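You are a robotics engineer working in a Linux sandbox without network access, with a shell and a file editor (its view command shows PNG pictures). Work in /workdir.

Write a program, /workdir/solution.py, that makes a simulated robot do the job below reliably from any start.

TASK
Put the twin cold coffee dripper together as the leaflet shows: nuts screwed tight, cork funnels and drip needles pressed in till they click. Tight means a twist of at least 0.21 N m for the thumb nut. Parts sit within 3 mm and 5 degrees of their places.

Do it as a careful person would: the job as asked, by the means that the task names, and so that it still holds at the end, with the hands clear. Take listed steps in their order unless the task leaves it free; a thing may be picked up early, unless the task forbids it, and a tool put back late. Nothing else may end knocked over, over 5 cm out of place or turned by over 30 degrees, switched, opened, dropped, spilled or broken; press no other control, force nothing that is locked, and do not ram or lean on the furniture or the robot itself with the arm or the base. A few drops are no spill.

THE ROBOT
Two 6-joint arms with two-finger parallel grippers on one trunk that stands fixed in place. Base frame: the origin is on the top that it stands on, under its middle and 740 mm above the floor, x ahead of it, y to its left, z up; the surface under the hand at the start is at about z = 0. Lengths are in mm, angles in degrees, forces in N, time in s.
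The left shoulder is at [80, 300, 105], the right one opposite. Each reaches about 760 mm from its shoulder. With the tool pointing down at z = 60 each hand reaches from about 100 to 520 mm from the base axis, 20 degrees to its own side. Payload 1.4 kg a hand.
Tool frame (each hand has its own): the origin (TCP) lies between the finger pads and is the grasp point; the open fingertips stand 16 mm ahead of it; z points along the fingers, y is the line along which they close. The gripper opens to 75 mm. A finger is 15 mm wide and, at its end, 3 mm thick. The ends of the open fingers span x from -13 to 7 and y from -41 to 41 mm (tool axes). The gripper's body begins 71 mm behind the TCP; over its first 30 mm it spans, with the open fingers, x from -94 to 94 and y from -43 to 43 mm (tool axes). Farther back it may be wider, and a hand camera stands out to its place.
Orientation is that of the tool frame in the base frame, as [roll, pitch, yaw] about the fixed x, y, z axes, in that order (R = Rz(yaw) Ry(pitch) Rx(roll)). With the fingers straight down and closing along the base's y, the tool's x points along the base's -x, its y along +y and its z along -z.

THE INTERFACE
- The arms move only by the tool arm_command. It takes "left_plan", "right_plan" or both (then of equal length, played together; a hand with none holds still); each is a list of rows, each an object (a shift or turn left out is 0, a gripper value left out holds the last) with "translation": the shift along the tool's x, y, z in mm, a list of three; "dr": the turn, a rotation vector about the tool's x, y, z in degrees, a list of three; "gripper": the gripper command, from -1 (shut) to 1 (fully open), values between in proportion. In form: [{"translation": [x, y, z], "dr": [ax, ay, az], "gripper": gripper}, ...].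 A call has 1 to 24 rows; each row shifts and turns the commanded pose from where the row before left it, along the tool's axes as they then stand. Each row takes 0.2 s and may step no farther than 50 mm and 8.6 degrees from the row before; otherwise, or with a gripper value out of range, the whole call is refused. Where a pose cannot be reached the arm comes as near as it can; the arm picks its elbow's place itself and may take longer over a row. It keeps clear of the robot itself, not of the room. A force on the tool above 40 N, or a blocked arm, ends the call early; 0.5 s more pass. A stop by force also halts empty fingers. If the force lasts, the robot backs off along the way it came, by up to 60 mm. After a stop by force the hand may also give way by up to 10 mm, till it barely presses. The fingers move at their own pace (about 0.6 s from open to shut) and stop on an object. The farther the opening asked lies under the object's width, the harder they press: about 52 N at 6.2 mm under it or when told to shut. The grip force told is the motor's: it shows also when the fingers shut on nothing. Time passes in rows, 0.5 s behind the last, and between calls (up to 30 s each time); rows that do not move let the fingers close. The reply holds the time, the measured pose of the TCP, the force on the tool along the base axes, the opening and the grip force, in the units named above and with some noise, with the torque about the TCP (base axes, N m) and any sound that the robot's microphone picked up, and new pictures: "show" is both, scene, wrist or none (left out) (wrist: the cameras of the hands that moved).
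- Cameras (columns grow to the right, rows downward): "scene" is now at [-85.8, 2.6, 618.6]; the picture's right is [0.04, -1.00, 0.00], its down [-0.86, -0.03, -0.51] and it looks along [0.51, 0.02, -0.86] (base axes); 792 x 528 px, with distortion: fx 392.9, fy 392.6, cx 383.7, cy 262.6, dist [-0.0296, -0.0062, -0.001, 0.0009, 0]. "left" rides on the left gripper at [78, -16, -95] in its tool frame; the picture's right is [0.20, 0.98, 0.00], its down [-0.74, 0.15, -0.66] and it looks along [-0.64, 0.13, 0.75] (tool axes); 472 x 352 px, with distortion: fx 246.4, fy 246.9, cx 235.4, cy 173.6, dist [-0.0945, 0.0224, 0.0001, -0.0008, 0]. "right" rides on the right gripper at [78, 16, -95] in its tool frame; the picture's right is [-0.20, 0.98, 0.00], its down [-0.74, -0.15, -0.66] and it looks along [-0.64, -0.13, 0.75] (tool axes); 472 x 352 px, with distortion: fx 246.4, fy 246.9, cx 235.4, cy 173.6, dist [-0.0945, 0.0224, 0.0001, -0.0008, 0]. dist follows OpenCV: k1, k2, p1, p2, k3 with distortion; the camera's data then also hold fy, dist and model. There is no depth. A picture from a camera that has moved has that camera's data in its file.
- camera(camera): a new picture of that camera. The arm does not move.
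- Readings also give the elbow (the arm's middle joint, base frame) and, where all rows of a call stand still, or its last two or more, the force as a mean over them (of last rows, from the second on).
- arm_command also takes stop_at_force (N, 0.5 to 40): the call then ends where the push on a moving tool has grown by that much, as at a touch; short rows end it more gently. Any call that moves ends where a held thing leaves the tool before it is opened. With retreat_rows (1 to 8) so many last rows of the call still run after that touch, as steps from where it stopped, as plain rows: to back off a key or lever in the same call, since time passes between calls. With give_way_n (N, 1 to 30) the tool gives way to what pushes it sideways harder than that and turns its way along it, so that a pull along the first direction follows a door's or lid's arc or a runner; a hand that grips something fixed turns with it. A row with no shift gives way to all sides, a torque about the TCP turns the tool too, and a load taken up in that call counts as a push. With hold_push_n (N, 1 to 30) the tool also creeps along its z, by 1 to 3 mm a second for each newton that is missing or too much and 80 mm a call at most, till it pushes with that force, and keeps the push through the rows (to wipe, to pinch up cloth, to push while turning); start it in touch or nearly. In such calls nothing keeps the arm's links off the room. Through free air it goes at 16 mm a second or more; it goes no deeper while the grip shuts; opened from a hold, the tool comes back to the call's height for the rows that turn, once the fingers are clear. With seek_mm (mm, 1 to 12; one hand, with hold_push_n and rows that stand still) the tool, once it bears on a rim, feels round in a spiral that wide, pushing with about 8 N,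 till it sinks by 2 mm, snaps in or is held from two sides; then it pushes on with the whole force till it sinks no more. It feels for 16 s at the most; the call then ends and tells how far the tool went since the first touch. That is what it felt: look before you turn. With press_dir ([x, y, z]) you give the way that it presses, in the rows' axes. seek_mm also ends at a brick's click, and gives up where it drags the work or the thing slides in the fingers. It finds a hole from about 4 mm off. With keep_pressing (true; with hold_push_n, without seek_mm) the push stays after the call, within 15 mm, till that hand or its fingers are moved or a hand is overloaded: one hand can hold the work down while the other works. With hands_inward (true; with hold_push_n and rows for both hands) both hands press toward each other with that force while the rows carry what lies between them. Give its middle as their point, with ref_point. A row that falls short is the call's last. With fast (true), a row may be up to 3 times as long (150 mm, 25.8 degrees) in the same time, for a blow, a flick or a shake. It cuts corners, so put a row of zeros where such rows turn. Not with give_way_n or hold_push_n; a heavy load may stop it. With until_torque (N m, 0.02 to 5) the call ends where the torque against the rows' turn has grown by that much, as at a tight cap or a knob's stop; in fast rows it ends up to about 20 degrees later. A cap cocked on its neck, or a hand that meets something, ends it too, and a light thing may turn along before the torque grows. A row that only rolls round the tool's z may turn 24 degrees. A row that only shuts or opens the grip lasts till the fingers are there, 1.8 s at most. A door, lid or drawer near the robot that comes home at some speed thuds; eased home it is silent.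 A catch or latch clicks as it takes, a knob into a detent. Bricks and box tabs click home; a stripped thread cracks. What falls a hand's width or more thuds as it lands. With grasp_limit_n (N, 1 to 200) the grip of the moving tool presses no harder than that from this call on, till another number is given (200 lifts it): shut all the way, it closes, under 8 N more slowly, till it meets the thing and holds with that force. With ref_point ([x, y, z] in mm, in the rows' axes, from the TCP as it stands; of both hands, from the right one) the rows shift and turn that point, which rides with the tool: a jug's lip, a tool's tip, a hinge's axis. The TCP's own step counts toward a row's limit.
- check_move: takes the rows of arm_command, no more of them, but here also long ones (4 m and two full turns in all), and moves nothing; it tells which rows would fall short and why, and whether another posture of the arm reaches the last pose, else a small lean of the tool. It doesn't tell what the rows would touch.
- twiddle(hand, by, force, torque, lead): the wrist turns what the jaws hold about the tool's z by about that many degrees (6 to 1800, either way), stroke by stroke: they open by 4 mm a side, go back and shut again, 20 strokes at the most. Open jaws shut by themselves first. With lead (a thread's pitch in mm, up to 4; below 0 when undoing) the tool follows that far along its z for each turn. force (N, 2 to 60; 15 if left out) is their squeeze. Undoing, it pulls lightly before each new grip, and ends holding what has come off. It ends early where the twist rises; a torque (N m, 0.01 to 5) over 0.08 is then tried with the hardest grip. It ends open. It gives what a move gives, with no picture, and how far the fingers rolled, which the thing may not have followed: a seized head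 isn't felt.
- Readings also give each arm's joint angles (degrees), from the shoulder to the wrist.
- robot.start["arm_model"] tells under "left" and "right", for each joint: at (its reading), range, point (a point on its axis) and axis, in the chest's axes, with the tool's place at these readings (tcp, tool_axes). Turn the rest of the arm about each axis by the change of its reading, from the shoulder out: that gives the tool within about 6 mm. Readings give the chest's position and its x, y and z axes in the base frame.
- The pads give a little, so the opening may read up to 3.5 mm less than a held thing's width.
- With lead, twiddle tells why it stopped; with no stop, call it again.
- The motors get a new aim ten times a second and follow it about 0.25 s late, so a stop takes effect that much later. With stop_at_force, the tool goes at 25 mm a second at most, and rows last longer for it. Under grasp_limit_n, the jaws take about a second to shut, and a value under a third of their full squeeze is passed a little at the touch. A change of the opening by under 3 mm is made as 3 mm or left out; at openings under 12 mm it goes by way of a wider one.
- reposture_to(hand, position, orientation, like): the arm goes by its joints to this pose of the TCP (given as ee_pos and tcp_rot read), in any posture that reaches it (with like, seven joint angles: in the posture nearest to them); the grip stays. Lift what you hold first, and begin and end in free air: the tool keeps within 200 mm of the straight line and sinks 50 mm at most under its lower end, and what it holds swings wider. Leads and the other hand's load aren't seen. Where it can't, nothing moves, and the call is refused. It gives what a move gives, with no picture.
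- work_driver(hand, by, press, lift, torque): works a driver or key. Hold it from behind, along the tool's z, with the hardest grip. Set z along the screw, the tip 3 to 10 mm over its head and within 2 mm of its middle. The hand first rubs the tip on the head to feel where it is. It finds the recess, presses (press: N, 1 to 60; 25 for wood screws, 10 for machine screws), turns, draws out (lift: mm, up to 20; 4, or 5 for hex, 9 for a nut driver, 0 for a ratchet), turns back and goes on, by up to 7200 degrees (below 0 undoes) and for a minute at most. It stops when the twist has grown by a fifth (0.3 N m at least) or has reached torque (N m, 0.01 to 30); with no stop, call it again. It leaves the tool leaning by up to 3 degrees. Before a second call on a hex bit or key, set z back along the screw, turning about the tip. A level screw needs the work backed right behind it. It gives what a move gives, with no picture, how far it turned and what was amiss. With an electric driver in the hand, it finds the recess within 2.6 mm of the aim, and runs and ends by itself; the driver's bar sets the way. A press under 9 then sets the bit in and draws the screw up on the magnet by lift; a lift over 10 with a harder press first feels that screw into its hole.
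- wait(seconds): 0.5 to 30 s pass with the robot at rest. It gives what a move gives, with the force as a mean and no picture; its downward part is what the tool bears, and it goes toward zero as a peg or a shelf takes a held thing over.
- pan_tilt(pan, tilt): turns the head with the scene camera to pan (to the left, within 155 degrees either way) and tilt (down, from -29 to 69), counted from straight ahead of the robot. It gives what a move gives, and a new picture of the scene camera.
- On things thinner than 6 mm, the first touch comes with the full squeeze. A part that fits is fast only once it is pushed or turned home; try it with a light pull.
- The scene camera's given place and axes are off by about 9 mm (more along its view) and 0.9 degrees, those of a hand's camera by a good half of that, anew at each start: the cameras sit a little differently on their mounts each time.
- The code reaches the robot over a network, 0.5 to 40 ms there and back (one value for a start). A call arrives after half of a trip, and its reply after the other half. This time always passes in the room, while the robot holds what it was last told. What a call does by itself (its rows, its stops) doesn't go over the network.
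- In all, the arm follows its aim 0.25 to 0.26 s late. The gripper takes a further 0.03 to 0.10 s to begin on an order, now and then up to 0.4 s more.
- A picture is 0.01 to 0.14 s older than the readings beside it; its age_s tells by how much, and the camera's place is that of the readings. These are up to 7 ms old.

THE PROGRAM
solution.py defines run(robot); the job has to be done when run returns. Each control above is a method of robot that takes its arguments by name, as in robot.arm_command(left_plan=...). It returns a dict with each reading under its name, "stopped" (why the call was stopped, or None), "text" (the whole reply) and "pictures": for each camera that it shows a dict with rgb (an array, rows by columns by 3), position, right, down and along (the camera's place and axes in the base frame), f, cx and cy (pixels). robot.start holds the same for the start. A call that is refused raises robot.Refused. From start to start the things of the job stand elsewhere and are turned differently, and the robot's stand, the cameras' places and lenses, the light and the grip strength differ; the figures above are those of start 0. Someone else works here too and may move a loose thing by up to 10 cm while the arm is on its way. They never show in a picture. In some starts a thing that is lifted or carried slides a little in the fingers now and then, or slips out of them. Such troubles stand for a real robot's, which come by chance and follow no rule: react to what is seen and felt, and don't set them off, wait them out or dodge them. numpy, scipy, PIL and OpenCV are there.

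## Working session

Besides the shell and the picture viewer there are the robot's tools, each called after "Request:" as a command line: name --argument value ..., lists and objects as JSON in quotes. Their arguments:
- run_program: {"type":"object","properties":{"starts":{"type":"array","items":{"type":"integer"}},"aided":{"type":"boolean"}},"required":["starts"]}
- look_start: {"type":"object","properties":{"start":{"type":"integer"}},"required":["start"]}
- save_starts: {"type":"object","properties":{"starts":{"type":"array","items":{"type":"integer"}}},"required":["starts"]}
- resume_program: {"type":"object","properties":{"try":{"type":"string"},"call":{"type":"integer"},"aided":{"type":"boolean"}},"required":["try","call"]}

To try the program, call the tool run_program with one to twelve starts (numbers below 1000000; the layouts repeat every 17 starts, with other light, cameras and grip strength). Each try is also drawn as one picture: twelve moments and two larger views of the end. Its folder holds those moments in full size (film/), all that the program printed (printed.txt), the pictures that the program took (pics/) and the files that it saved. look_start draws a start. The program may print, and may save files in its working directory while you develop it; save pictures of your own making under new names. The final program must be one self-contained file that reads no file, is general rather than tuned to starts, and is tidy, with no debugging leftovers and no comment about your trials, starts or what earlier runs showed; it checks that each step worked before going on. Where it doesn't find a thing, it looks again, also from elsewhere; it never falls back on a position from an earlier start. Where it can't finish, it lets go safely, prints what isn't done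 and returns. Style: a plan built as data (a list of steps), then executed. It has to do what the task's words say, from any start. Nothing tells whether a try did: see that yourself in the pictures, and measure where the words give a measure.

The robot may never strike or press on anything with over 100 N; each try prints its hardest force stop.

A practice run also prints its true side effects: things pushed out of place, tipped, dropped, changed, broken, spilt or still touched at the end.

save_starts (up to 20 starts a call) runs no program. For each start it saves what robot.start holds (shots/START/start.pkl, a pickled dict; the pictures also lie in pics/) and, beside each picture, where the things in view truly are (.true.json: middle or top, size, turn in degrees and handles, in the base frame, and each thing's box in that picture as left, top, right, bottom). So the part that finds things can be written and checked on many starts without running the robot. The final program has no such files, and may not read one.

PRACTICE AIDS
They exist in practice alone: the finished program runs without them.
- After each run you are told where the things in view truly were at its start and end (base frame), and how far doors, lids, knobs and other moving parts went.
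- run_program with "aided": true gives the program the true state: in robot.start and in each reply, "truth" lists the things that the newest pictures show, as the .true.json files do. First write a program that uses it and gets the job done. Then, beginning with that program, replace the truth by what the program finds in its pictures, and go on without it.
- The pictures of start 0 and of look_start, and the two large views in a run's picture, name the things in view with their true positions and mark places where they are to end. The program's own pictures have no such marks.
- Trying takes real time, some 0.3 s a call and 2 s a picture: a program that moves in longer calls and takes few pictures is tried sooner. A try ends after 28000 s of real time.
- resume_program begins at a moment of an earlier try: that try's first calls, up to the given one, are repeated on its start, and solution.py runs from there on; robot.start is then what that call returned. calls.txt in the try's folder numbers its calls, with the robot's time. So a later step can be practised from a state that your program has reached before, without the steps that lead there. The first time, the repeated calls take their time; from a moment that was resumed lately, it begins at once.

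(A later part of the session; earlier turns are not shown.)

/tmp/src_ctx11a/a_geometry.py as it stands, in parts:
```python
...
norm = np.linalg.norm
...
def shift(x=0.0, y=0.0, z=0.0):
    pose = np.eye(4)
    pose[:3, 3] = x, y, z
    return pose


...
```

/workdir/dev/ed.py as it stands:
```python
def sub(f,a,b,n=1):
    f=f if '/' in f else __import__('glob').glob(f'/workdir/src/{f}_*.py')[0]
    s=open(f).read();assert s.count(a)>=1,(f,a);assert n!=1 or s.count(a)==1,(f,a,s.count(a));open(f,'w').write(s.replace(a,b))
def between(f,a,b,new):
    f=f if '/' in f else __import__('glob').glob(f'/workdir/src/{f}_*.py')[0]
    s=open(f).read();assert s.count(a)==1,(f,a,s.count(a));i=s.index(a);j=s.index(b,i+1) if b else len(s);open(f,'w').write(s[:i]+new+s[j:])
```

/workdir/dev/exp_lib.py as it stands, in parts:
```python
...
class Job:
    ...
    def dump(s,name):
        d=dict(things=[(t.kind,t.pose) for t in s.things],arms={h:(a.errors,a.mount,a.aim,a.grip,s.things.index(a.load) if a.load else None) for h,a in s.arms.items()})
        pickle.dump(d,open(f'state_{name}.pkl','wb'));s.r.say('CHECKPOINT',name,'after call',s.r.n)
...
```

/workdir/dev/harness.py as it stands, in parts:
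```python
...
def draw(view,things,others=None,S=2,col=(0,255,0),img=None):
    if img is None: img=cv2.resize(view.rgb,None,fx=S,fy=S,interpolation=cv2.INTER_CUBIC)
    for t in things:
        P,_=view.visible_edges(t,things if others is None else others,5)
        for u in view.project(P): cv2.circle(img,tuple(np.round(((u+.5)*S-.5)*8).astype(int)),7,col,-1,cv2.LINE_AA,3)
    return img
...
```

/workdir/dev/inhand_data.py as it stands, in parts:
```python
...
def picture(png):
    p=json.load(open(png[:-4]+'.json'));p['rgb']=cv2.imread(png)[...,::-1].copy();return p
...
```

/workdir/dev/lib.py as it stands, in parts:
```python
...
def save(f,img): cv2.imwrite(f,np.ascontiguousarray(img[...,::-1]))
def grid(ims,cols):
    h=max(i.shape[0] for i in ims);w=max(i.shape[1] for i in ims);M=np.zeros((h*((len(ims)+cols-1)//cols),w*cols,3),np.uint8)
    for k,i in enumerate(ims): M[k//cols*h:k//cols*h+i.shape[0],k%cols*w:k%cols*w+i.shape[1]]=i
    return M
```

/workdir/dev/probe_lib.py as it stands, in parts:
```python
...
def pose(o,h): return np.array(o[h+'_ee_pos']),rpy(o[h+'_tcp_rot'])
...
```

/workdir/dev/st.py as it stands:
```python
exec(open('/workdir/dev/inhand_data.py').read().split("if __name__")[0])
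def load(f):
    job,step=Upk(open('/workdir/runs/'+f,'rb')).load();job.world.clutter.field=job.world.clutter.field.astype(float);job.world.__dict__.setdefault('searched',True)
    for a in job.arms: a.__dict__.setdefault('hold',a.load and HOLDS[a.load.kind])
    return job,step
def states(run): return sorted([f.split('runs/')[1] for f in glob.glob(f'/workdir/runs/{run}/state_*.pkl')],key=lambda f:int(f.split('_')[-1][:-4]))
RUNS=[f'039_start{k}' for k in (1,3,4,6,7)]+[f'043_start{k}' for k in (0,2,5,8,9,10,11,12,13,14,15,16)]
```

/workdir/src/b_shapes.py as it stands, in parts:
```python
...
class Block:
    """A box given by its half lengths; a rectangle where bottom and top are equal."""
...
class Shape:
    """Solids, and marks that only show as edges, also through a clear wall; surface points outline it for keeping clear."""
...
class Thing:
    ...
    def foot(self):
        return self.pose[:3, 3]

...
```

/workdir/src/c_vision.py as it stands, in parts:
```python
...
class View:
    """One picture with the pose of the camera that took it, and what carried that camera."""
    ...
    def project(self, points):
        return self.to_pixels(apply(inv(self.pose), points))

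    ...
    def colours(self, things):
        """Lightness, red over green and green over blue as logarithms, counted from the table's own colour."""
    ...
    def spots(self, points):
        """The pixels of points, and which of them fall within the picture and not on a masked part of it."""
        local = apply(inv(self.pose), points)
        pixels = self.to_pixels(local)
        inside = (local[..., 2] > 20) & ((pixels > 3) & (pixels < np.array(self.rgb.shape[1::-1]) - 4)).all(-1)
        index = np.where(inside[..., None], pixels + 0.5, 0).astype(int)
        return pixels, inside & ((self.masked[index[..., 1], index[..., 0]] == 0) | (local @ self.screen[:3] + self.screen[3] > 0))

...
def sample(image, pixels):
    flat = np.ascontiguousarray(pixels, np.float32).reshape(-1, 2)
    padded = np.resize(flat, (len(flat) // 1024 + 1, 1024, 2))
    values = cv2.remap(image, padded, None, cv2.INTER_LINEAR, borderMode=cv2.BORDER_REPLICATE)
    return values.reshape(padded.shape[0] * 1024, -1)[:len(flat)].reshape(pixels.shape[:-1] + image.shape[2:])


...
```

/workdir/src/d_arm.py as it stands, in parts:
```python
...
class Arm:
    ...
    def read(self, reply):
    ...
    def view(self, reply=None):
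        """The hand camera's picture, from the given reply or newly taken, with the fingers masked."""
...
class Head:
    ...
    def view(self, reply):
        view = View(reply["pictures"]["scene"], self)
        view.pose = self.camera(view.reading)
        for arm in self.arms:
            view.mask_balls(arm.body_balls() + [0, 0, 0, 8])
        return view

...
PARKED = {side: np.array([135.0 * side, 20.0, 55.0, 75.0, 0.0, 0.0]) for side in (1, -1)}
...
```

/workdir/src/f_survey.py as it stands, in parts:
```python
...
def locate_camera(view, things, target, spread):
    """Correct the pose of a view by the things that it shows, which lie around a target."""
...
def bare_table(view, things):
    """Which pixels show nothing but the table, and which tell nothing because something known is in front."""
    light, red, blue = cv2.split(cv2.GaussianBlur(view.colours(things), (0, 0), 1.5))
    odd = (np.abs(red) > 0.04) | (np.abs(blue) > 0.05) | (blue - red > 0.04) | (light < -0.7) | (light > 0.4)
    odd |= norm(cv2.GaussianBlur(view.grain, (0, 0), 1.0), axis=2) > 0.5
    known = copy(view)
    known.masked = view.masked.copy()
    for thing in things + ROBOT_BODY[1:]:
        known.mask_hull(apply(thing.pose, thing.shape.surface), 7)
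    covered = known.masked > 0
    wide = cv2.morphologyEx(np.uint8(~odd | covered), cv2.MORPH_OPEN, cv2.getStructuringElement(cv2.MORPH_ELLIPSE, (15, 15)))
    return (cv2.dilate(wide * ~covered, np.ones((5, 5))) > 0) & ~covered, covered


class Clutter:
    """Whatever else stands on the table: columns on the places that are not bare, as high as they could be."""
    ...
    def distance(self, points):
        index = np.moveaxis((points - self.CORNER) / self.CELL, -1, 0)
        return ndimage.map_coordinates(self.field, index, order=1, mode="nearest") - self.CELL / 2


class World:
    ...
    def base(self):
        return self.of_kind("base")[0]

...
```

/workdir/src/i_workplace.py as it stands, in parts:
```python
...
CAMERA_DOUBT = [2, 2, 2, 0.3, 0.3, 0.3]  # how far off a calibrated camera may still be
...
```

View /tmp/m.png

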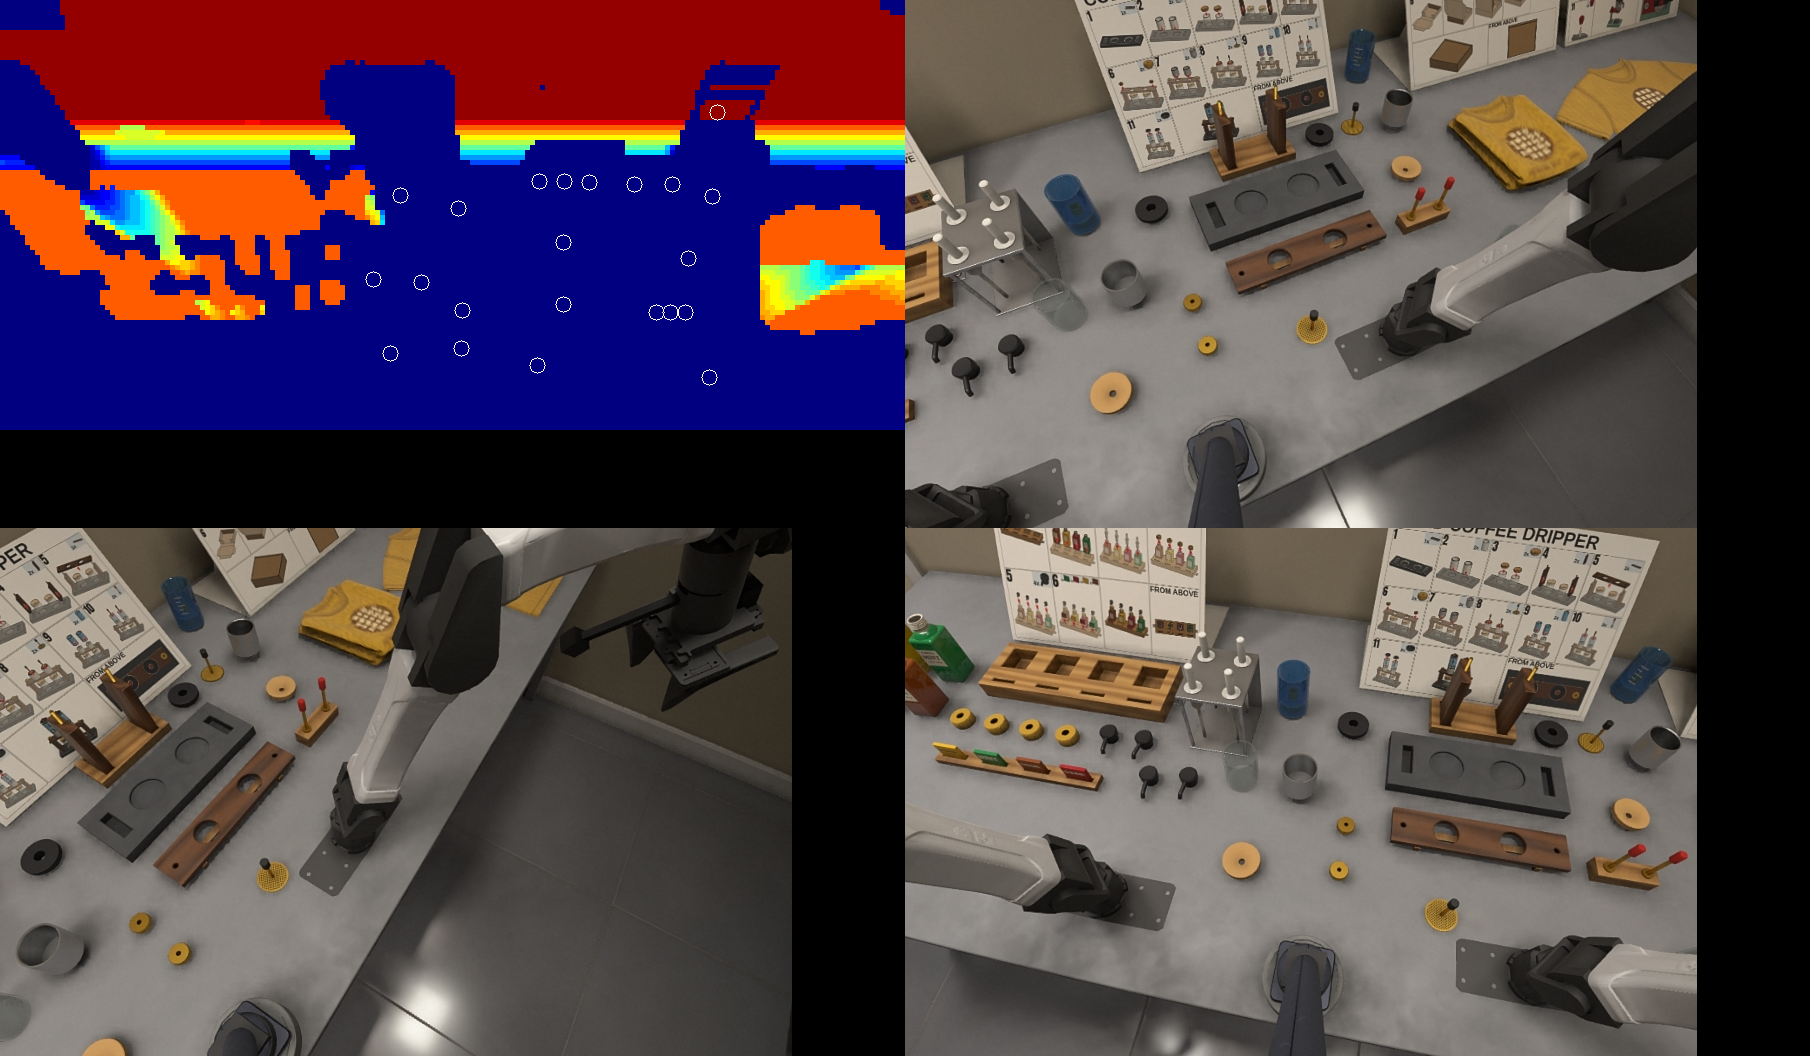

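```bash
cd /workdir; cat src/c*
```

```text
# ---------------------------------------------------------------------------
# Pictures, and fitting the edges of known shapes to them
# ---------------------------------------------------------------------------
class View:
    """One picture with the pose of the camera that took it, and what carried that camera."""

    def __init__(self, picture, carrier=None):
        self.rgb, self.carrier = picture["rgb"], carrier
        self.pose = shift(*picture["position"])
        self.pose[:3, :3] = Rotation.from_matrix(np.c_[picture["right"], picture["down"], picture["along"]]).as_matrix()
        self.reading = self.pose  # what the carrier needs to tell where its camera was
        self.focal = np.array([picture["f"], picture.get("fy", picture["f"])])
        self.centre = np.array([picture["cx"], picture["cy"]])
        self.distortion = np.asarray(picture.get("dist", np.zeros(5)), float)
        self.masked = np.zeros(self.rgb.shape[:2], np.uint8)
        self.screen = np.zeros(4)  # a plane in the camera's frame, in front of which nothing is masked
        image = cv2.GaussianBlur(self.rgb.astype(np.float32), (0, 0), 0.6)
        self.take_edges(image, 10 / np.sqrt(cv2.GaussianBlur(image, (0, 0), 1.5) + 8))

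    def take_edges(self, image, gain):
        """The gain evens out the picture's grain between light and shade."""
        self.gradient, self.gain = [cv2.Sobel(image, -1, dx, 1 - dx) / 8 for dx in (1, 0)], gain
        gx, gy = (gradient * gain for gradient in self.gradient)
        tensor = np.dstack([(gx * gx - gy * gy).mean(2), (2 * gx * gy).mean(2)])
        self.grain = tensor / (norm(tensor, axis=2, keepdims=True) + 4)  # edge directions, by twice their angle

    def suited_to(self, kind):
        """This view, or for a glass vessel one whose edges are mostly those of its tint."""
        if not SHAPES[kind].clear:
            return self
        levels, view = 20 * np.sqrt(self.rgb.astype(np.float32) + 8), copy(self)
        light = cv2.GaussianBlur(levels.mean(2), (0, 0), 0.6)
        if kind == "flask":
            green = cv2.GaussianBlur(levels @ np.float32([-0.5, 1, -0.5]), (0, 0), 1.0)
            image = np.dstack([8 * cv2.GaussianBlur(np.clip(green - np.median(green), -4, 7), (0, 0), 1.2), 0.5 * light])
        else:
            image = np.dstack([cv2.GaussianBlur(levels @ np.float32([-1, 0, 1]), (0, 0), 0.8), 0.3 * light])
        view.take_edges(image, np.ones_like(image))
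        return view

    @property
    def eye(self):
        return self.pose[:3, 3]

    def steepness(self, point):
        return (self.eye - point)[2] / norm(self.eye - point)

    def to_pixels(self, local):
        flat = local[..., :2] / np.maximum(local[..., 2:], 1e-3)
        x, y = flat[..., 0], flat[..., 1]
        r2 = np.minimum(x * x + y * y, 3)
        k1, k2, p1, p2 = self.distortion[:4]
        gain = 1 + r2 * (k1 + r2 * k2)
        bent = [x * gain + 2 * p1 * x * y + p2 * (r2 + 2 * x * x), y * gain + p1 * (r2 + 2 * y * y) + 2 * p2 * x * y]
        return np.stack(bent, -1) * self.focal + self.centre

    def project(self, points):
        return self.to_pixels(apply(inv(self.pose), points))

    def on_level(self, pixels, z):
        """Where the rays through the pixels meet a level plane; NaN where they do not."""
        matrix = np.array([[self.focal[0], 0, self.centre[0]], [0, self.focal[1], self.centre[1]], [0, 0, 1]])
        flat = cv2.undistortPoints(np.asarray(pixels, float).reshape(-1, 1, 2), matrix, self.distortion)[:, 0]
        rays = np.c_[flat, np.ones(len(flat))] @ self.pose[:3, :3].T
        return self.eye + rays * ((z - self.eye[2]) / np.where(rays[:, 2] < -0.1, rays[:, 2], np.nan))[:, None]

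    def pixel_grid(self, step):
        rows, columns = self.masked.shape
        return np.stack(np.meshgrid(np.arange(4, columns - 4, step), np.arange(4, rows - 4, step)), -1).reshape(-1, 2)

    def colours(self, things):
        """Lightness, red over green and green over blue as logarithms, counted from the table's own colour."""
        red, green, blue = cv2.split(np.log(cv2.GaussianBlur(self.rgb.astype(np.float32), (0, 0), 0.8) + 6))
        colours = np.dstack([(red + green + blue) / 3, red - green, green - blue])
        spots = self.on_level(self.pixel_grid(12), 0)
        spots = spots[on_table(spots)]
        spots = spots[self.unhidden(spots, things)]
        seen = sample(colours, self.project(spots)) if len(spots) > 20 else colours[::12, ::12].reshape(-1, 3)
        greyest = seen[np.argsort(norm(seen[:, 1:], axis=1))[:int(0.7 * len(seen))]]
        return colours - np.median(seen[norm(seen[:, 1:] - np.median(greyest[:, 1:], 0), axis=1) < 0.08], 0)

    def spots(self, points):
        """The pixels of points, and which of them fall within the picture and not on a masked part of it."""
        local = apply(inv(self.pose), points)
        pixels = self.to_pixels(local)
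        inside = (local[..., 2] > 20) & ((pixels > 3) & (pixels < np.array(self.rgb.shape[1::-1]) - 4)).all(-1)
        index = np.where(inside[..., None], pixels + 0.5, 0).astype(int)
        return pixels, inside & ((self.masked[index[..., 1], index[..., 0]] == 0) | (local @ self.screen[:3] + self.screen[3] > 0))

    def shows(self, points):
        return self.spots(points)[1]

    def unhidden(self, points, things):
        keep = self.shows(points)
        for thing in things:
            if keep.any() and thing.near_sight(points[keep], self.eye):
                keep[keep] = ~thing.hides(points[keep], self.eye)
        return keep

    def mask_balls(self, balls):
        local = apply(inv(self.pose), balls[:, :3])
        around = np.array([[np.cos(a), np.sin(a), 0] for a in np.arange(0, 2 * np.pi, 0.5)])
        for centre, radius in zip(local, balls[:, 3]):
            if centre[2] > radius + 20:
                facing = Rotation.align_vectors(centre[None], UP[None])[0].apply(around)
                self.mask_hull(apply(self.pose, centre + radius * facing), 1)

    def mask_hull(self, points, margin):
        hull = cv2.convexHull(np.clip(self.project(points), -2e4, 2e4).round().astype(np.int32))
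        cv2.fillConvexPoly(self.masked, hull, 1)
        cv2.polylines(self.masked, [hull], True, 1, 2 * margin + 1)

    def normals(self, points, directions):
        along = self.project(points + 0.2 * directions) - self.project(points)
        return along[..., ::-1] * [1, -1] / np.maximum(norm(along, axis=-1, keepdims=True), 1e-9)

    def contrast(self, pixels, normals, steps):
        """Strength of the edge across the normals at some steps along them, less what runs the other way."""
        pixels, normals = pixels[:, None], normals[:, None]
        gx, gy = (sample(image, pixels + normals * steps[:, None]) * sample(self.gain, pixels) for image in self.gradient)
        nx, ny = normals[..., :1], normals[..., 1:]
        across, along = (np.sqrt((g * g).mean(-1)) for g in (gx * nx + gy * ny, gx * ny - gy * nx))
        return across - 0.5 * along

    def visible_edges(self, thing, others, pixel_spacing=3.0):
        spacing = np.clip(pixel_spacing * norm(thing.foot - self.eye) / self.focal[0], 1.0, 12.0)
        points, directions = thing.edges(self.eye, spacing)
        keep = self.unhidden(points, [other for other in others if other is not thing])
        return points[keep], directions[keep]

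    def nearest_edges(self, points, normals, reach):
        """Offsets in pixels from the points to the nearest strong edges, and their strengths."""
        steps = np.arange(-reach - 0.5, reach + 0.6, 0.5)
        profile = self.contrast(self.project(points), normals, steps)
        peaks = (profile[:, 1:-1] >= profile[:, :-2]) & (profile[:, 1:-1] > profile[:, 2:])
        merit = peaks * np.minimum(profile[:, 1:-1], 12) * np.exp(-((steps[1:-1] / reach) ** 2))
        best, rows = merit.argmax(1) + 1, np.arange(len(points))
        before, top, after = (profile[rows, best + k] for k in (-1, 0, 1))
        offsets = steps[best] + 0.25 * (before - after) / np.minimum(before - 2 * top + after, -1e-6)
        return np.clip(offsets, -reach, reach), np.where(merit.max(1) > 0, top, 0)

    def evidence(self, points, directions, reach):
        """Normal equations for a small motion of the points in the camera's frame."""
        if not len(points):
            return np.zeros((6, 6)), np.zeros(6)
        normals = self.normals(points, directions)
        offsets, strengths = self.nearest_edges(points, normals, reach)
        local = apply(inv(self.pose), points)
        pixels = self.to_pixels(local)
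        slope = np.stack([((self.to_pixels(local + 0.01 * axis) - pixels) * normals).sum(1) / 0.01 for axis in np.eye(3)], 1)
        jacobian = np.c_[slope, np.radians(np.cross(local, slope))]
        weights = np.clip(strengths - FAINT_EDGE, 0, 3) / 3 / (1 + (offsets / max(0.4, reach / 3)) ** 2)
        return jacobian.T @ (jacobian * weights[:, None]), jacobian.T @ (weights * offsets)

    def agreement(self, thing, others, reach=1.0):
        """Share of the thing's visible edges that the picture bears out, and how many there are."""
        points, directions = self.visible_edges(thing, others)
        if not len(points):
            return 0.0, 0
        offsets, strengths = self.nearest_edges(points, self.normals(points, directions), reach + 1)
        return float(np.mean((np.abs(offsets) < reach) & (strengths > 2 * FAINT_EDGE))), len(points)

    def alignment(self, points, normals, grain=None):
        """From -1 to 1, how well the picture's edges run across the normals at each of a stack of point sets."""
        pixels, shown = self.spots(points)
        return shown * (sample(self.grain if grain is None else grain, pixels) * doubled(normals)).sum(-1)

    def bears_out(self, thing, others):
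        """From 0 to 1, how well a thing's edges match those of the picture in place and direction."""
        points, directions = self.visible_edges(thing, others)
        if not len(points):
            return 0.0
        return max(0.0, self.alignment(points, self.normals(points, directions)).mean()) * np.sqrt(self.agreement(thing, others)[0])

    def support(self, thing, others):
        """How many more points of a thing's edges the picture speaks for than against, allowing them a pixel's play."""
        points, directions = self.visible_edges(thing, others)
        normals, pixels = self.normals(points, directions), self.project(points)
        best = np.max([(sample(self.grain, pixels + step * normals) * doubled(normals)).sum(-1) for step in (-1.2, 0, 1.2)], 0)
        return (np.clip(1.3 * best, -0.3, 1) - 0.4).sum()

    def rate(self, points, directions, frame, steps, blur):
        """How well edge points lie on the blurred edges of the picture after each of some steps for nudge() in a frame."""
        grain = cv2.GaussianBlur(self.grain * ((self.masked == 0) | (blur < 1.2))[..., None], (0, 0), blur)
        normals, local, rates = self.normals(points, directions), apply(inv(frame), points), []
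        for some in np.array_split(steps, len(steps) // 200 + 1):
            turns = frame[:3, :3] @ Rotation.from_rotvec(some[:, 3:], degrees=True).as_matrix()
            moved = local @ turns.transpose(0, 2, 1) + apply(frame, some[:, :3])[:, None]
            rates.append(self.alignment(moved, normals, grain).sum(1))
        return np.concatenate(rates)


FAINT_EDGE = 0.7


def doubled(normals):
    return np.c_[normals[:, 0] ** 2 - normals[:, 1] ** 2, 2 * normals[:, 0] * normals[:, 1]]


def on_table(points):
    """Which points are over the part of the table that the arms can reach."""
    with np.errstate(invalid="ignore"):
        return (points[..., 0] > 0) & (points[..., 0] < 740) & (np.abs(points[..., 1]) < 820)


def sample(image, pixels):
    flat = np.ascontiguousarray(pixels, np.float32).reshape(-1, 2)
    padded = np.resize(flat, (len(flat) // 1024 + 1, 1024, 2))
    values = cv2.remap(image, padded, None, cv2.INTER_LINEAR, borderMode=cv2.BORDER_REPLICATE)
    return values.reshape(padded.shape[0] * 1024, -1)[:len(flat)].reshape(pixels.shape[:-1] + image.shape[2:])


def adjust(pairs, others, assign, spread, reaches, start=None):
    """Fit parameters so that things lie on their edges in the pictures.

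    pairs lists (view, thing); assign(values) sets the poses of both from the parameters,
    whose prior is zero with the given spread. Returns their values.
    """
    spread = np.asarray(spread, float)
    values = np.zeros(len(spread)) if start is None else np.array(start, float)

    def relative(trial):
        assign(trial)
        return inv([view.pose for view, thing in pairs]) @ [thing.pose for view, thing in pairs]

    for reach in reaches:
        back = inv(relative(values))
        motions = np.array([relative(values + 1e-3 * unit) @ back for unit in np.eye(len(values))])
        spin = np.degrees(motions[..., [2, 0, 1], [1, 2, 0]] - motions[..., [1, 2, 0], [2, 0, 1]]) / 2
        slopes = np.concatenate([motions[..., :3, 3], spin], -1) / 1e-3
        assign(values)
        matrix, vector = np.diag(spread ** -2), -values * spread ** -2
        for k, (view, thing) in enumerate(pairs):
            information, pull = view.evidence(*view.visible_edges(thing, others), reach)
            matrix += slopes[:, k] @ information @ slopes[:, k].T
            vector += slopes[:, k] @ pull
        values = values + np.linalg.solve(matrix, vector)
    assign(values)
    return values


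def best_step(views, things, others, frame, spread):
    """Search, from blurred to sharp, for the nudge() in a frame that puts the things' edges on those of the pictures."""
    edges = [np.vstack([np.hstack(view.visible_edges(thing, others, 5)) for thing in things]) for view in views]
    edges = [lines[::len(lines) // 350 + 1] for lines in edges]
    random, count = np.random.default_rng(0), min(2500, 12 ** np.count_nonzero(spread))
    steps = random.normal(size=(count, 6)) * spread
    for blur in (5, 4, 3, 2, 1.5, 1):
        rates = sum(view.rate(lines[:, :3], lines[:, 3:], frame, steps, blur) for view, lines in zip(views, edges))
        best = steps[np.argsort(-rates)[:10 + count // 100]]
        scatter = random.normal(size=(count // 4 + 30, len(best))) @ (best - best.mean(0)) * 0.6 / np.sqrt(len(best))
        jitter = random.normal(size=scatter.shape) * spread * 0.02 * blur
        steps = np.vstack([best, best[random.integers(len(best), size=len(scatter))] + scatter + jitter])
    return best[0] * (rates.max() > 0)


def align(views, things, others, frame, spread, reaches=(3, 2, 1.5, 1.5), search=False):
    """Move things together onto their edges. The spread is that of shifts and turns in a frame; the step made there is returned."""
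    poses, spread = [thing.pose for thing in things], np.asarray(spread, float)

    def assign(step):
        for thing, pose in zip(things, poses):
            thing.pose = frame @ nudge(step) @ inv(frame) @ pose

    start = best_step(views, things, others, frame, spread) if search else None
    return adjust([(view, thing) for view in views for thing in things], others, assign, np.maximum(spread, 1e-3), reaches, start)
```

```bash
cd /workdir; export OMP_NUM_THREADS=1 OPENBLAS_NUM_THREADS=1; cat > dev/cl2.py <<'E'
exec(open('/workdir/dev/st.py').read())
def overviews(run):
    job,step=load(states(run)[0]);world=job.world;views=[]
    for f in sorted(glob.glob(f'/workdir/runs/{run}/pics/*_scene.png'))[1:4]:
        for a in job.arms: a.joints=PARKED[a.side];a.opening=75
        v=job.head.view({'pictures':{'scene':picture(f)}});locate_camera(v,world.first_seen,world.base.foot,CAMERA_DOUBT);views.append(v)
    return job,views
if __name__=='__main__':
    job,views=overviews(sys.argv[1]);view=views[int(sys.argv[2])];things=job.world.first_seen
    light, red, blue = cv2.split(cv2.GaussianBlur(view.colours(things), (0, 0), 1.5))
    odd = (np.abs(red) > 0.04) | (np.abs(blue) > 0.05) | (blue - red > 0.04) | (light < -0.7) | (light > 0.4)
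    g=norm(cv2.GaussianBlur(view.grain, (0, 0), 1.0), axis=2)
    bare,cov=bare_table(view,things)
    a=view.rgb.copy();b=np.uint8(np.dstack([odd*255,np.clip(g*400,0,255),cov*120]));c=view.rgb.copy();c[bare,1]=255
    save('/tmp/m.png',grid([cv2.resize(x[100:330,130:480],None,fx=2,fy=2) for x in (a,b,c)],2))
E
python3 dev/cl2.py 047_start23 2
```

```text
(no output)
```

View /tmp/m.png

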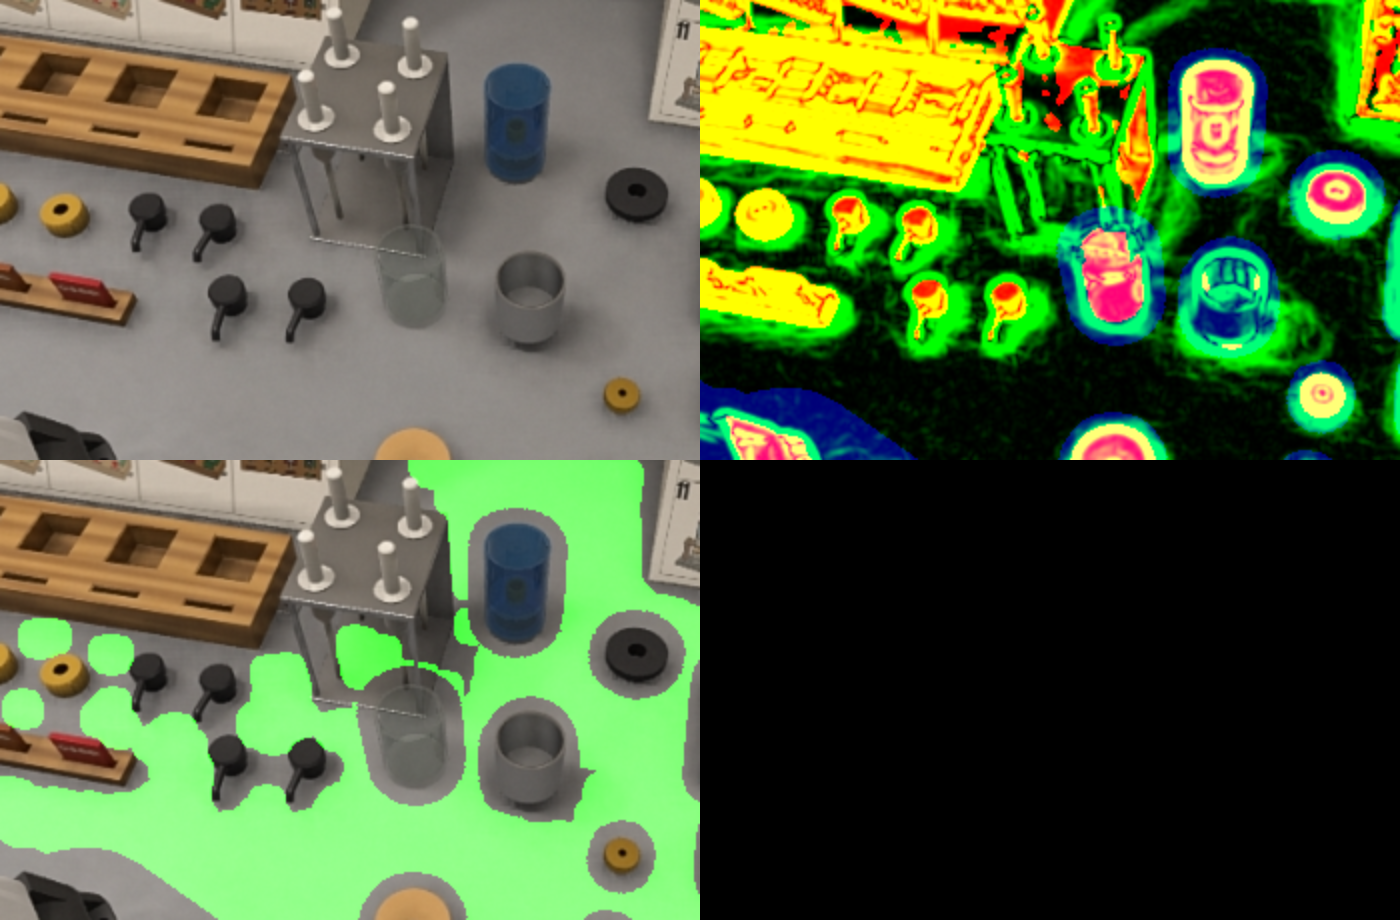

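```bash
cd /workdir; export OMP_NUM_THREADS=1 OPENBLAS_NUM_THREADS=1; cat > dev/cl3.py <<'E'
exec(open('/workdir/dev/cl2.py').read().split("if __name__=='__main__':\n    job,views")[0])
out={}
for run in sorted(RUNS,key=lambda r:int(r.split('start')[1]))+[f'047_start{k}' for k in range(17,27)]:
    job,views=overviews(run)
    out[run]=[(v.pose,v.masked) for v in views]
    print(run,flush=True)
pickle.dump(out,open('/workdir/dev/overview_poses.pkl','wb'))
E
time python3 dev/cl3.py | tail -1
cat > dev/cl4.py <<'E'
exec(open('/workdir/dev/st.py').read())
POSES=pickle.load(open('/workdir/dev/overview_poses.pkl','rb'))
def overviews(run):
    job,step=load(states(run)[0]);views=[]
    for f,(p,m) in zip(sorted(glob.glob(f'/workdir/runs/{run}/pics/*_scene.png'))[1:4],POSES[run]):
        v=View(picture(f));v.pose=p;v.masked=m;views.append(v)
    return job,views
def top(run,old=None):
    job,views=overviews(run);w=job.world;y0=w.base.foot[1]
    xs=np.arange(640,60,-2.2);ys=y0+np.arange(520,-520,-2.2)
    P=np.stack([*np.meshgrid(xs,ys,indexing='ij'),np.zeros((len(xs),len(ys)))],-1);img=np.zeros(P.shape,np.uint8)
    for v in views[::-1]:
        px,sh=v.spots(P);img[sh]=sample(v.rgb,px)[sh]
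    c=Clutter(views,w.first_seen);Q=P+[0,0,60]
    for cl,col in ((c,(255,0,0)),(w.clutter,(0,255,0))):
        m=np.uint8(cl.distance(Q)<-4);e=cv2.morphologyEx(m,cv2.MORPH_GRADIENT,np.ones((2,2)))>0;img[e]=col
    cv2.putText(img,run[4:],(3,250),0,.5,(255,255,0));return img
if __name__=='__main__':
    R=list(POSES);R=R[:17] if sys.argv[1]=='a' else R[17:]
    save('/tmp/m.png',grid([top(r) for r in R],4))
E
python3 - <<'E'
exec(open('/workdir/dev/ed.py').read())
sub('f','''    covered = known.masked > 0
''','''    covered = known.masked > 0
    odd |= cv2.GaussianBlur(np.float32(odd & ~covered), (0, 0), 9) > 0.36  # also what shows through a frame of wires
''')
E
time python3 dev/cl4.py a
```

```text
047_start26
real	0m51.010s
user	0m50.473s
sys	0m0.421s

real	0m14.436s
user	0m14.280s
sys	0m0.544s
```

View /tmp/m.png

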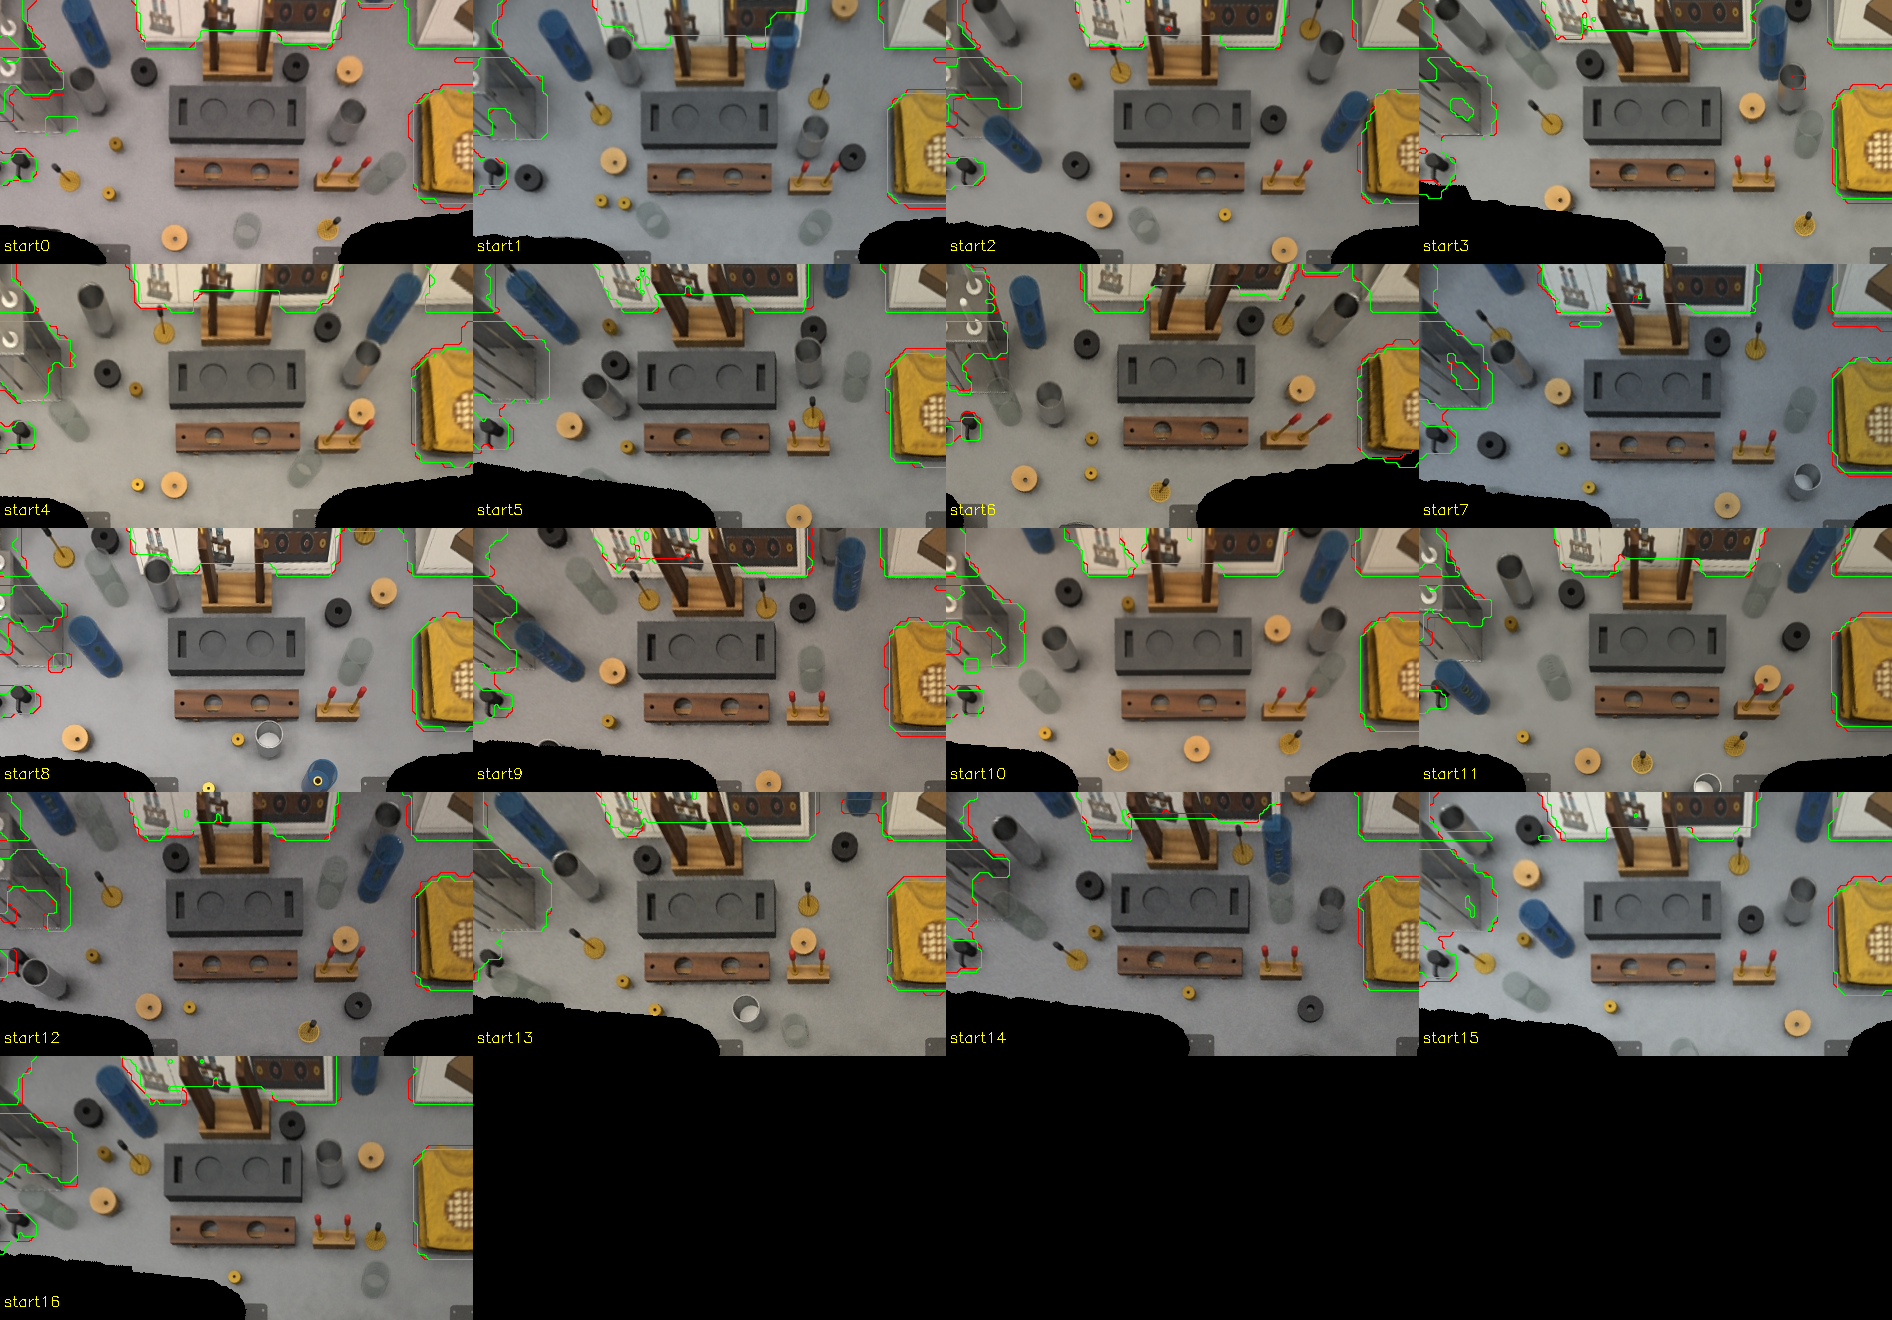

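```bash
cd /workdir; export OMP_NUM_THREADS=1 OPENBLAS_NUM_THREADS=1; python3 - <<'E'
import json,glob
names={}
for f in glob.glob('shots/*/pics/*.true.json')+glob.glob('shots/*/*.true.json'):
    d=json.load(open(f));d=d if isinstance(d,list) else d.get('things',d)
    for t in d:
        names.setdefault(t['name'],[]).append((f.split('/')[1],t))
for n,v in names.items(): print(n,len(v), v[0][1] if 'stand' in n or 'pump' in n else '')
E
sed -n 1,179p src/b*
```

```text
dripper shelf 51 
dripper leg 102 
coffee flask 102 
grounds cup 102 
mesh filter 99 
water tank 102 
tank lid 99 
cork funnel 57 
drip needle 51 
thumb nut 51 


# ---------------------------------------------------------------------------
# The shapes of the kit, each in its own frame with z = 0 at its foot
# ---------------------------------------------------------------------------
@dataclass(frozen=True)
class Round:
    """An upright cylinder or tube; a ring where bottom and top are equal."""
    radius: float
    bottom: float
    top: float
    bore: float = 0.0
    y: float = 0.0

    def lines(self, eye, spacing):
        thin = self.bore and self.radius - self.bore < spacing  # the rim shows as one edge
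        lines = []
        for radius, z in {(self.radius, self.bottom), (0 if thin else self.radius, self.top), (self.bore, self.top)}:
            if radius:
                a = np.linspace(0, 2 * np.pi, max(10, int(2 * np.pi * radius / spacing)), endpoint=False)
                lines.append(np.c_[radius * np.cos(a), self.y + radius * np.sin(a), 0 * a + z, -np.sin(a), np.cos(a), 0 * a])
        towards = np.arctan2(eye[1] - self.y, eye[0])
        half = np.arccos(min(1.0, self.radius / max(1e-6, np.hypot(eye[0], eye[1] - self.y))))
        for a in (towards - half, towards + half):
            x, y = self.radius * np.cos(a), self.y + self.radius * np.sin(a)
            lines.append(segment((x, y, self.bottom), (x, y, self.top), spacing))
        return lines

    def crossing(self, start, way, inset):
        """Where along start + t * way a ray is within the outline seen from above."""
        flat = start[:, :2] - [0, self.y]
        a, b = (way[:, :2] ** 2).sum(1), (flat * way[:, :2]).sum(1)
        root = np.sqrt(np.maximum(b * b - a * ((flat ** 2).sum(1) - (self.radius - inset) ** 2), 0))
        return (-b - root) / a, (-b + root) / a

    def side_distance(self, points):
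        radial = np.hypot(points[..., 0], points[..., 1] - self.y)
        return np.maximum(radial - self.radius, self.bore - radial) if self.bore else radial - self.radius


@dataclass(frozen=True)
class Block:
    """A box given by its half lengths; a rectangle where bottom and top are equal."""
    half_x: float
    half_y: float
    bottom: float
    top: float
    y: float = 0.0

    def lines(self, eye, spacing):
        corners = [(i * self.half_x, self.y + j * self.half_y) for i, j in ((1, 1), (-1, 1), (-1, -1), (1, -1))]
        lines = []
        for a, b in zip(corners, corners[1:] + corners[:1]):
            lines += [segment((*a, z), (*b, z), spacing) for z in {self.bottom, self.top}]
            lines.append(segment((*a, self.bottom), (*a, self.top), spacing))
        return lines

    def crossing(self, start, way, inset):
        flat, half = start[:, :2] - [0, self.y], np.array([self.half_x, self.half_y]) - inset
        a, b = (-half - flat) / way[:, :2], (half - flat) / way[:, :2]
        return np.minimum(a, b).max(1), np.maximum(a, b).min(1)

    def side_distance(self, points):
        return corner_distance(np.abs(points[..., 0]) - self.half_x, np.abs(points[..., 1] - self.y) - self.half_y)


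def segment(start, end, spacing):
    """Points along a straight edge, each followed by the edge's direction."""
    start, way = np.asarray(start, float), np.subtract(end, start)
    count = int(norm(way) / spacing)
    points = start + way * ((np.arange(count) + 0.5) / max(count, 1))[:, None]
    return np.c_[points, np.tile(way / max(norm(way), 1e-9), (count, 1))]


def corner_distance(a, b):
    return np.hypot(np.maximum(a, 0), np.maximum(b, 0)) + np.minimum(np.maximum(a, b), 0)


def both(shape):
    return [shape, replace(shape, y=-shape.y)]


class Shape:
    """Solids, and marks that only show as edges, also through a clear wall; surface points outline it for keeping clear."""

    def __init__(self, solids, marks=(), clear=False):
        self.solids, self.marks, self.clear = solids, marks, clear
        self.height = max(solid.top for solid in solids)
        eyes = [np.array([x, y, 0.0]) for x, y in ((1e4, 0), (0, 1e4))]
        points = np.vstack([line[:, :3] for solid in solids for eye in eyes for line in solid.lines(eye, 12)])
        self.surface = points[np.unique(np.round(points / 8), axis=0, return_index=True)[1]]
        self.round = all(isinstance(solid, Round) for solid in solids)
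        self.extent = norm(points, axis=1).max() + 12


STATION, POST = 50.0, 115.0  # distances of a flask and of a leg from the middle of the base
SHAPES = {
    "base": Shape([Block(55, 145, 0, 24)], both(Round(28.5, 24, 24, y=STATION)) + both(Block(28.5, 8.5, 24, 24, y=POST))),
    "leg rack": Shape([Block(37, 75, 0, 18)]),
    "needle rack": Shape([Block(15, 45, 0, 24)]),
    "shelf rest": Shape([Block(34, 112, 0, 12)]),
    "flask": Shape([Round(27, 0, 72)], clear=True),
    "cork": Shape([Round(28, 7.6, 16), Round(23, 0, 7.6)]),
    "leg": Shape([Block(27.6, 7.8, 0, 117.5), Round(2.8, 118, 144)]),
    "shelf": Shape([Block(29, 132, 0, 10)], both(Round(20, 10, 10, y=STATION)) + both(Round(4, 10, 10, y=POST))),
    "nut": Shape([Round(13.3, 0, 16)], [Round(3.1, 16, 16)]),
    "cup": Shape([Round(27, 18, 68, 23.6), Round(16.2, 0, 18)]),
    "filter": Shape([Round(23, 1, 2.6), Round(2.3, 3, 46), Round(6, 46.5, 60)]),
    "tank": Shape([Round(27.7, 7, 95), Round(22.5, 0, 7)], clear=True),
    "needle": Shape([Round(6, 68, 88), Round(3, 0, 68), Round(8, 16, 19)]),
    "lid": Shape([Round(28, 7.5, 16, 8), Round(23.6, 0, 7.5, 8)]),
}
CLOSE_UP_SHAPES = {"flask": Shape([Round(26.7, 3.2, 73.2, 23.7)], [Round(23.5, 10.1, 10.1)], clear=True)}


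@dataclass(eq=False)
class Thing:
    kind: str
    pose: np.ndarray
    shape: Shape = None

    def __post_init__(self):
        self.shape = self.shape or SHAPES[self.kind]

    @property
    def foot(self):
        return self.pose[:3, 3]

    @property
    def middle(self):
        return apply(self.pose, UP * self.shape.height / 2)

    @property
    def upright(self):
        return tilt_of(self.pose) < 30

    @property
    def directed(self):
        """Whether it shows how the thing is turned on the table."""
        return not (self.shape.round and self.upright)

    def close_up(self, pose=None):
        """A copy, in another pose if one is given, with the edges that show from nearby."""
        return Thing(self.kind, self.pose if pose is None else pose, CLOSE_UP_SHAPES.get(self.kind))

    def edges(self, eye, spacing):
        """Points on the edges that show from the eye, and the directions of the edges there."""
        local_eye = apply(inv(self.pose), eye)
        marks = [line for mark in self.shape.marks for line in mark.lines(local_eye, spacing)]
        lines = np.vstack(marks + [line for solid in self.shape.solids for line in solid.lines(local_eye, spacing)])
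        points, directions = apply(self.pose, lines[:, :3]), lines[:, 3:] @ self.pose[:3, :3].T
        shown = ~self.hides(points, eye)
        shown[:sum(map(len, marks))] |= self.shape.clear
        return points[shown], directions[shown]

    def near_sight(self, points, eye):
        """A quick test of whether the thing could stand between the eye and any of the points."""
        way = points - eye
        share = np.clip(way @ (self.foot - eye) / (way * way).sum(1), 0, 1)
        return norm(eye + way * share[:, None] - self.foot, axis=1).min() < self.shape.extent

    def hides(self, points, eye, inset=0.3):
        start = apply(inv(self.pose), points)
        way = apply(inv(self.pose), eye) - start
        way[np.abs(way) < 1e-9] = 1e-9
        hidden = np.zeros(len(points), bool)
        for solid in self.shape.solids:
            a, b = (solid.bottom + inset - start[:, 2]) / way[:, 2], (solid.top - inset - start[:, 2]) / way[:, 2]
            enter, leave = solid.crossing(start, way, inset)
            hidden |= np.maximum(np.maximum(np.minimum(a, b), enter), 0) < np.minimum(np.minimum(np.maximum(a, b), leave), 1)
        return hidden

    def near(self, points, reach):
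        return np.abs(points - self.foot).max(-1) < self.shape.extent + reach

    def distance(self, points):
        local = apply(inv(self.pose), points)
        height = local[..., 2]
        return np.min([corner_distance(s.side_distance(local), np.maximum(s.bottom - height, height - s.top)) for s in self.shape.solids], 0)
```

```bash
cd /workdir; export OMP_NUM_THREADS=1 OPENBLAS_NUM_THREADS=1; cat > dev/cl5.py <<'E'
exec(open('/workdir/dev/cl4.py').read().split("if __name__=='__main__':\n    R=")[0])
cx,cy,hx,hy,h,H=map(float,sys.argv[1:7])
S=Shape([Block(hx,hy,0,h),Block(hx-22,hy-22,H,H)]);ims=[]
for run in ('039_start6','043_start0','039_start4','043_start8','039_start7','043_start14'):
    job,views=overviews(run);t=Thing('stand',job.world.base.pose@shift(cx,cy,0),S)
    v=max(views,key=lambda v:-norm(v.project(t.middle)-v.centre));c=v.project(t.middle).astype(int)
    img=draw(v,[t],[],S=3);ims.append(img[max(0,3*c[1]-260):3*c[1]+240,max(0,3*c[0]-250):3*c[0]+250])
save('/tmp/m.png',grid(ims,3))
E
python3 dev/cl5.py 30 430 52 52 150 200
```

```text
(no output)
```

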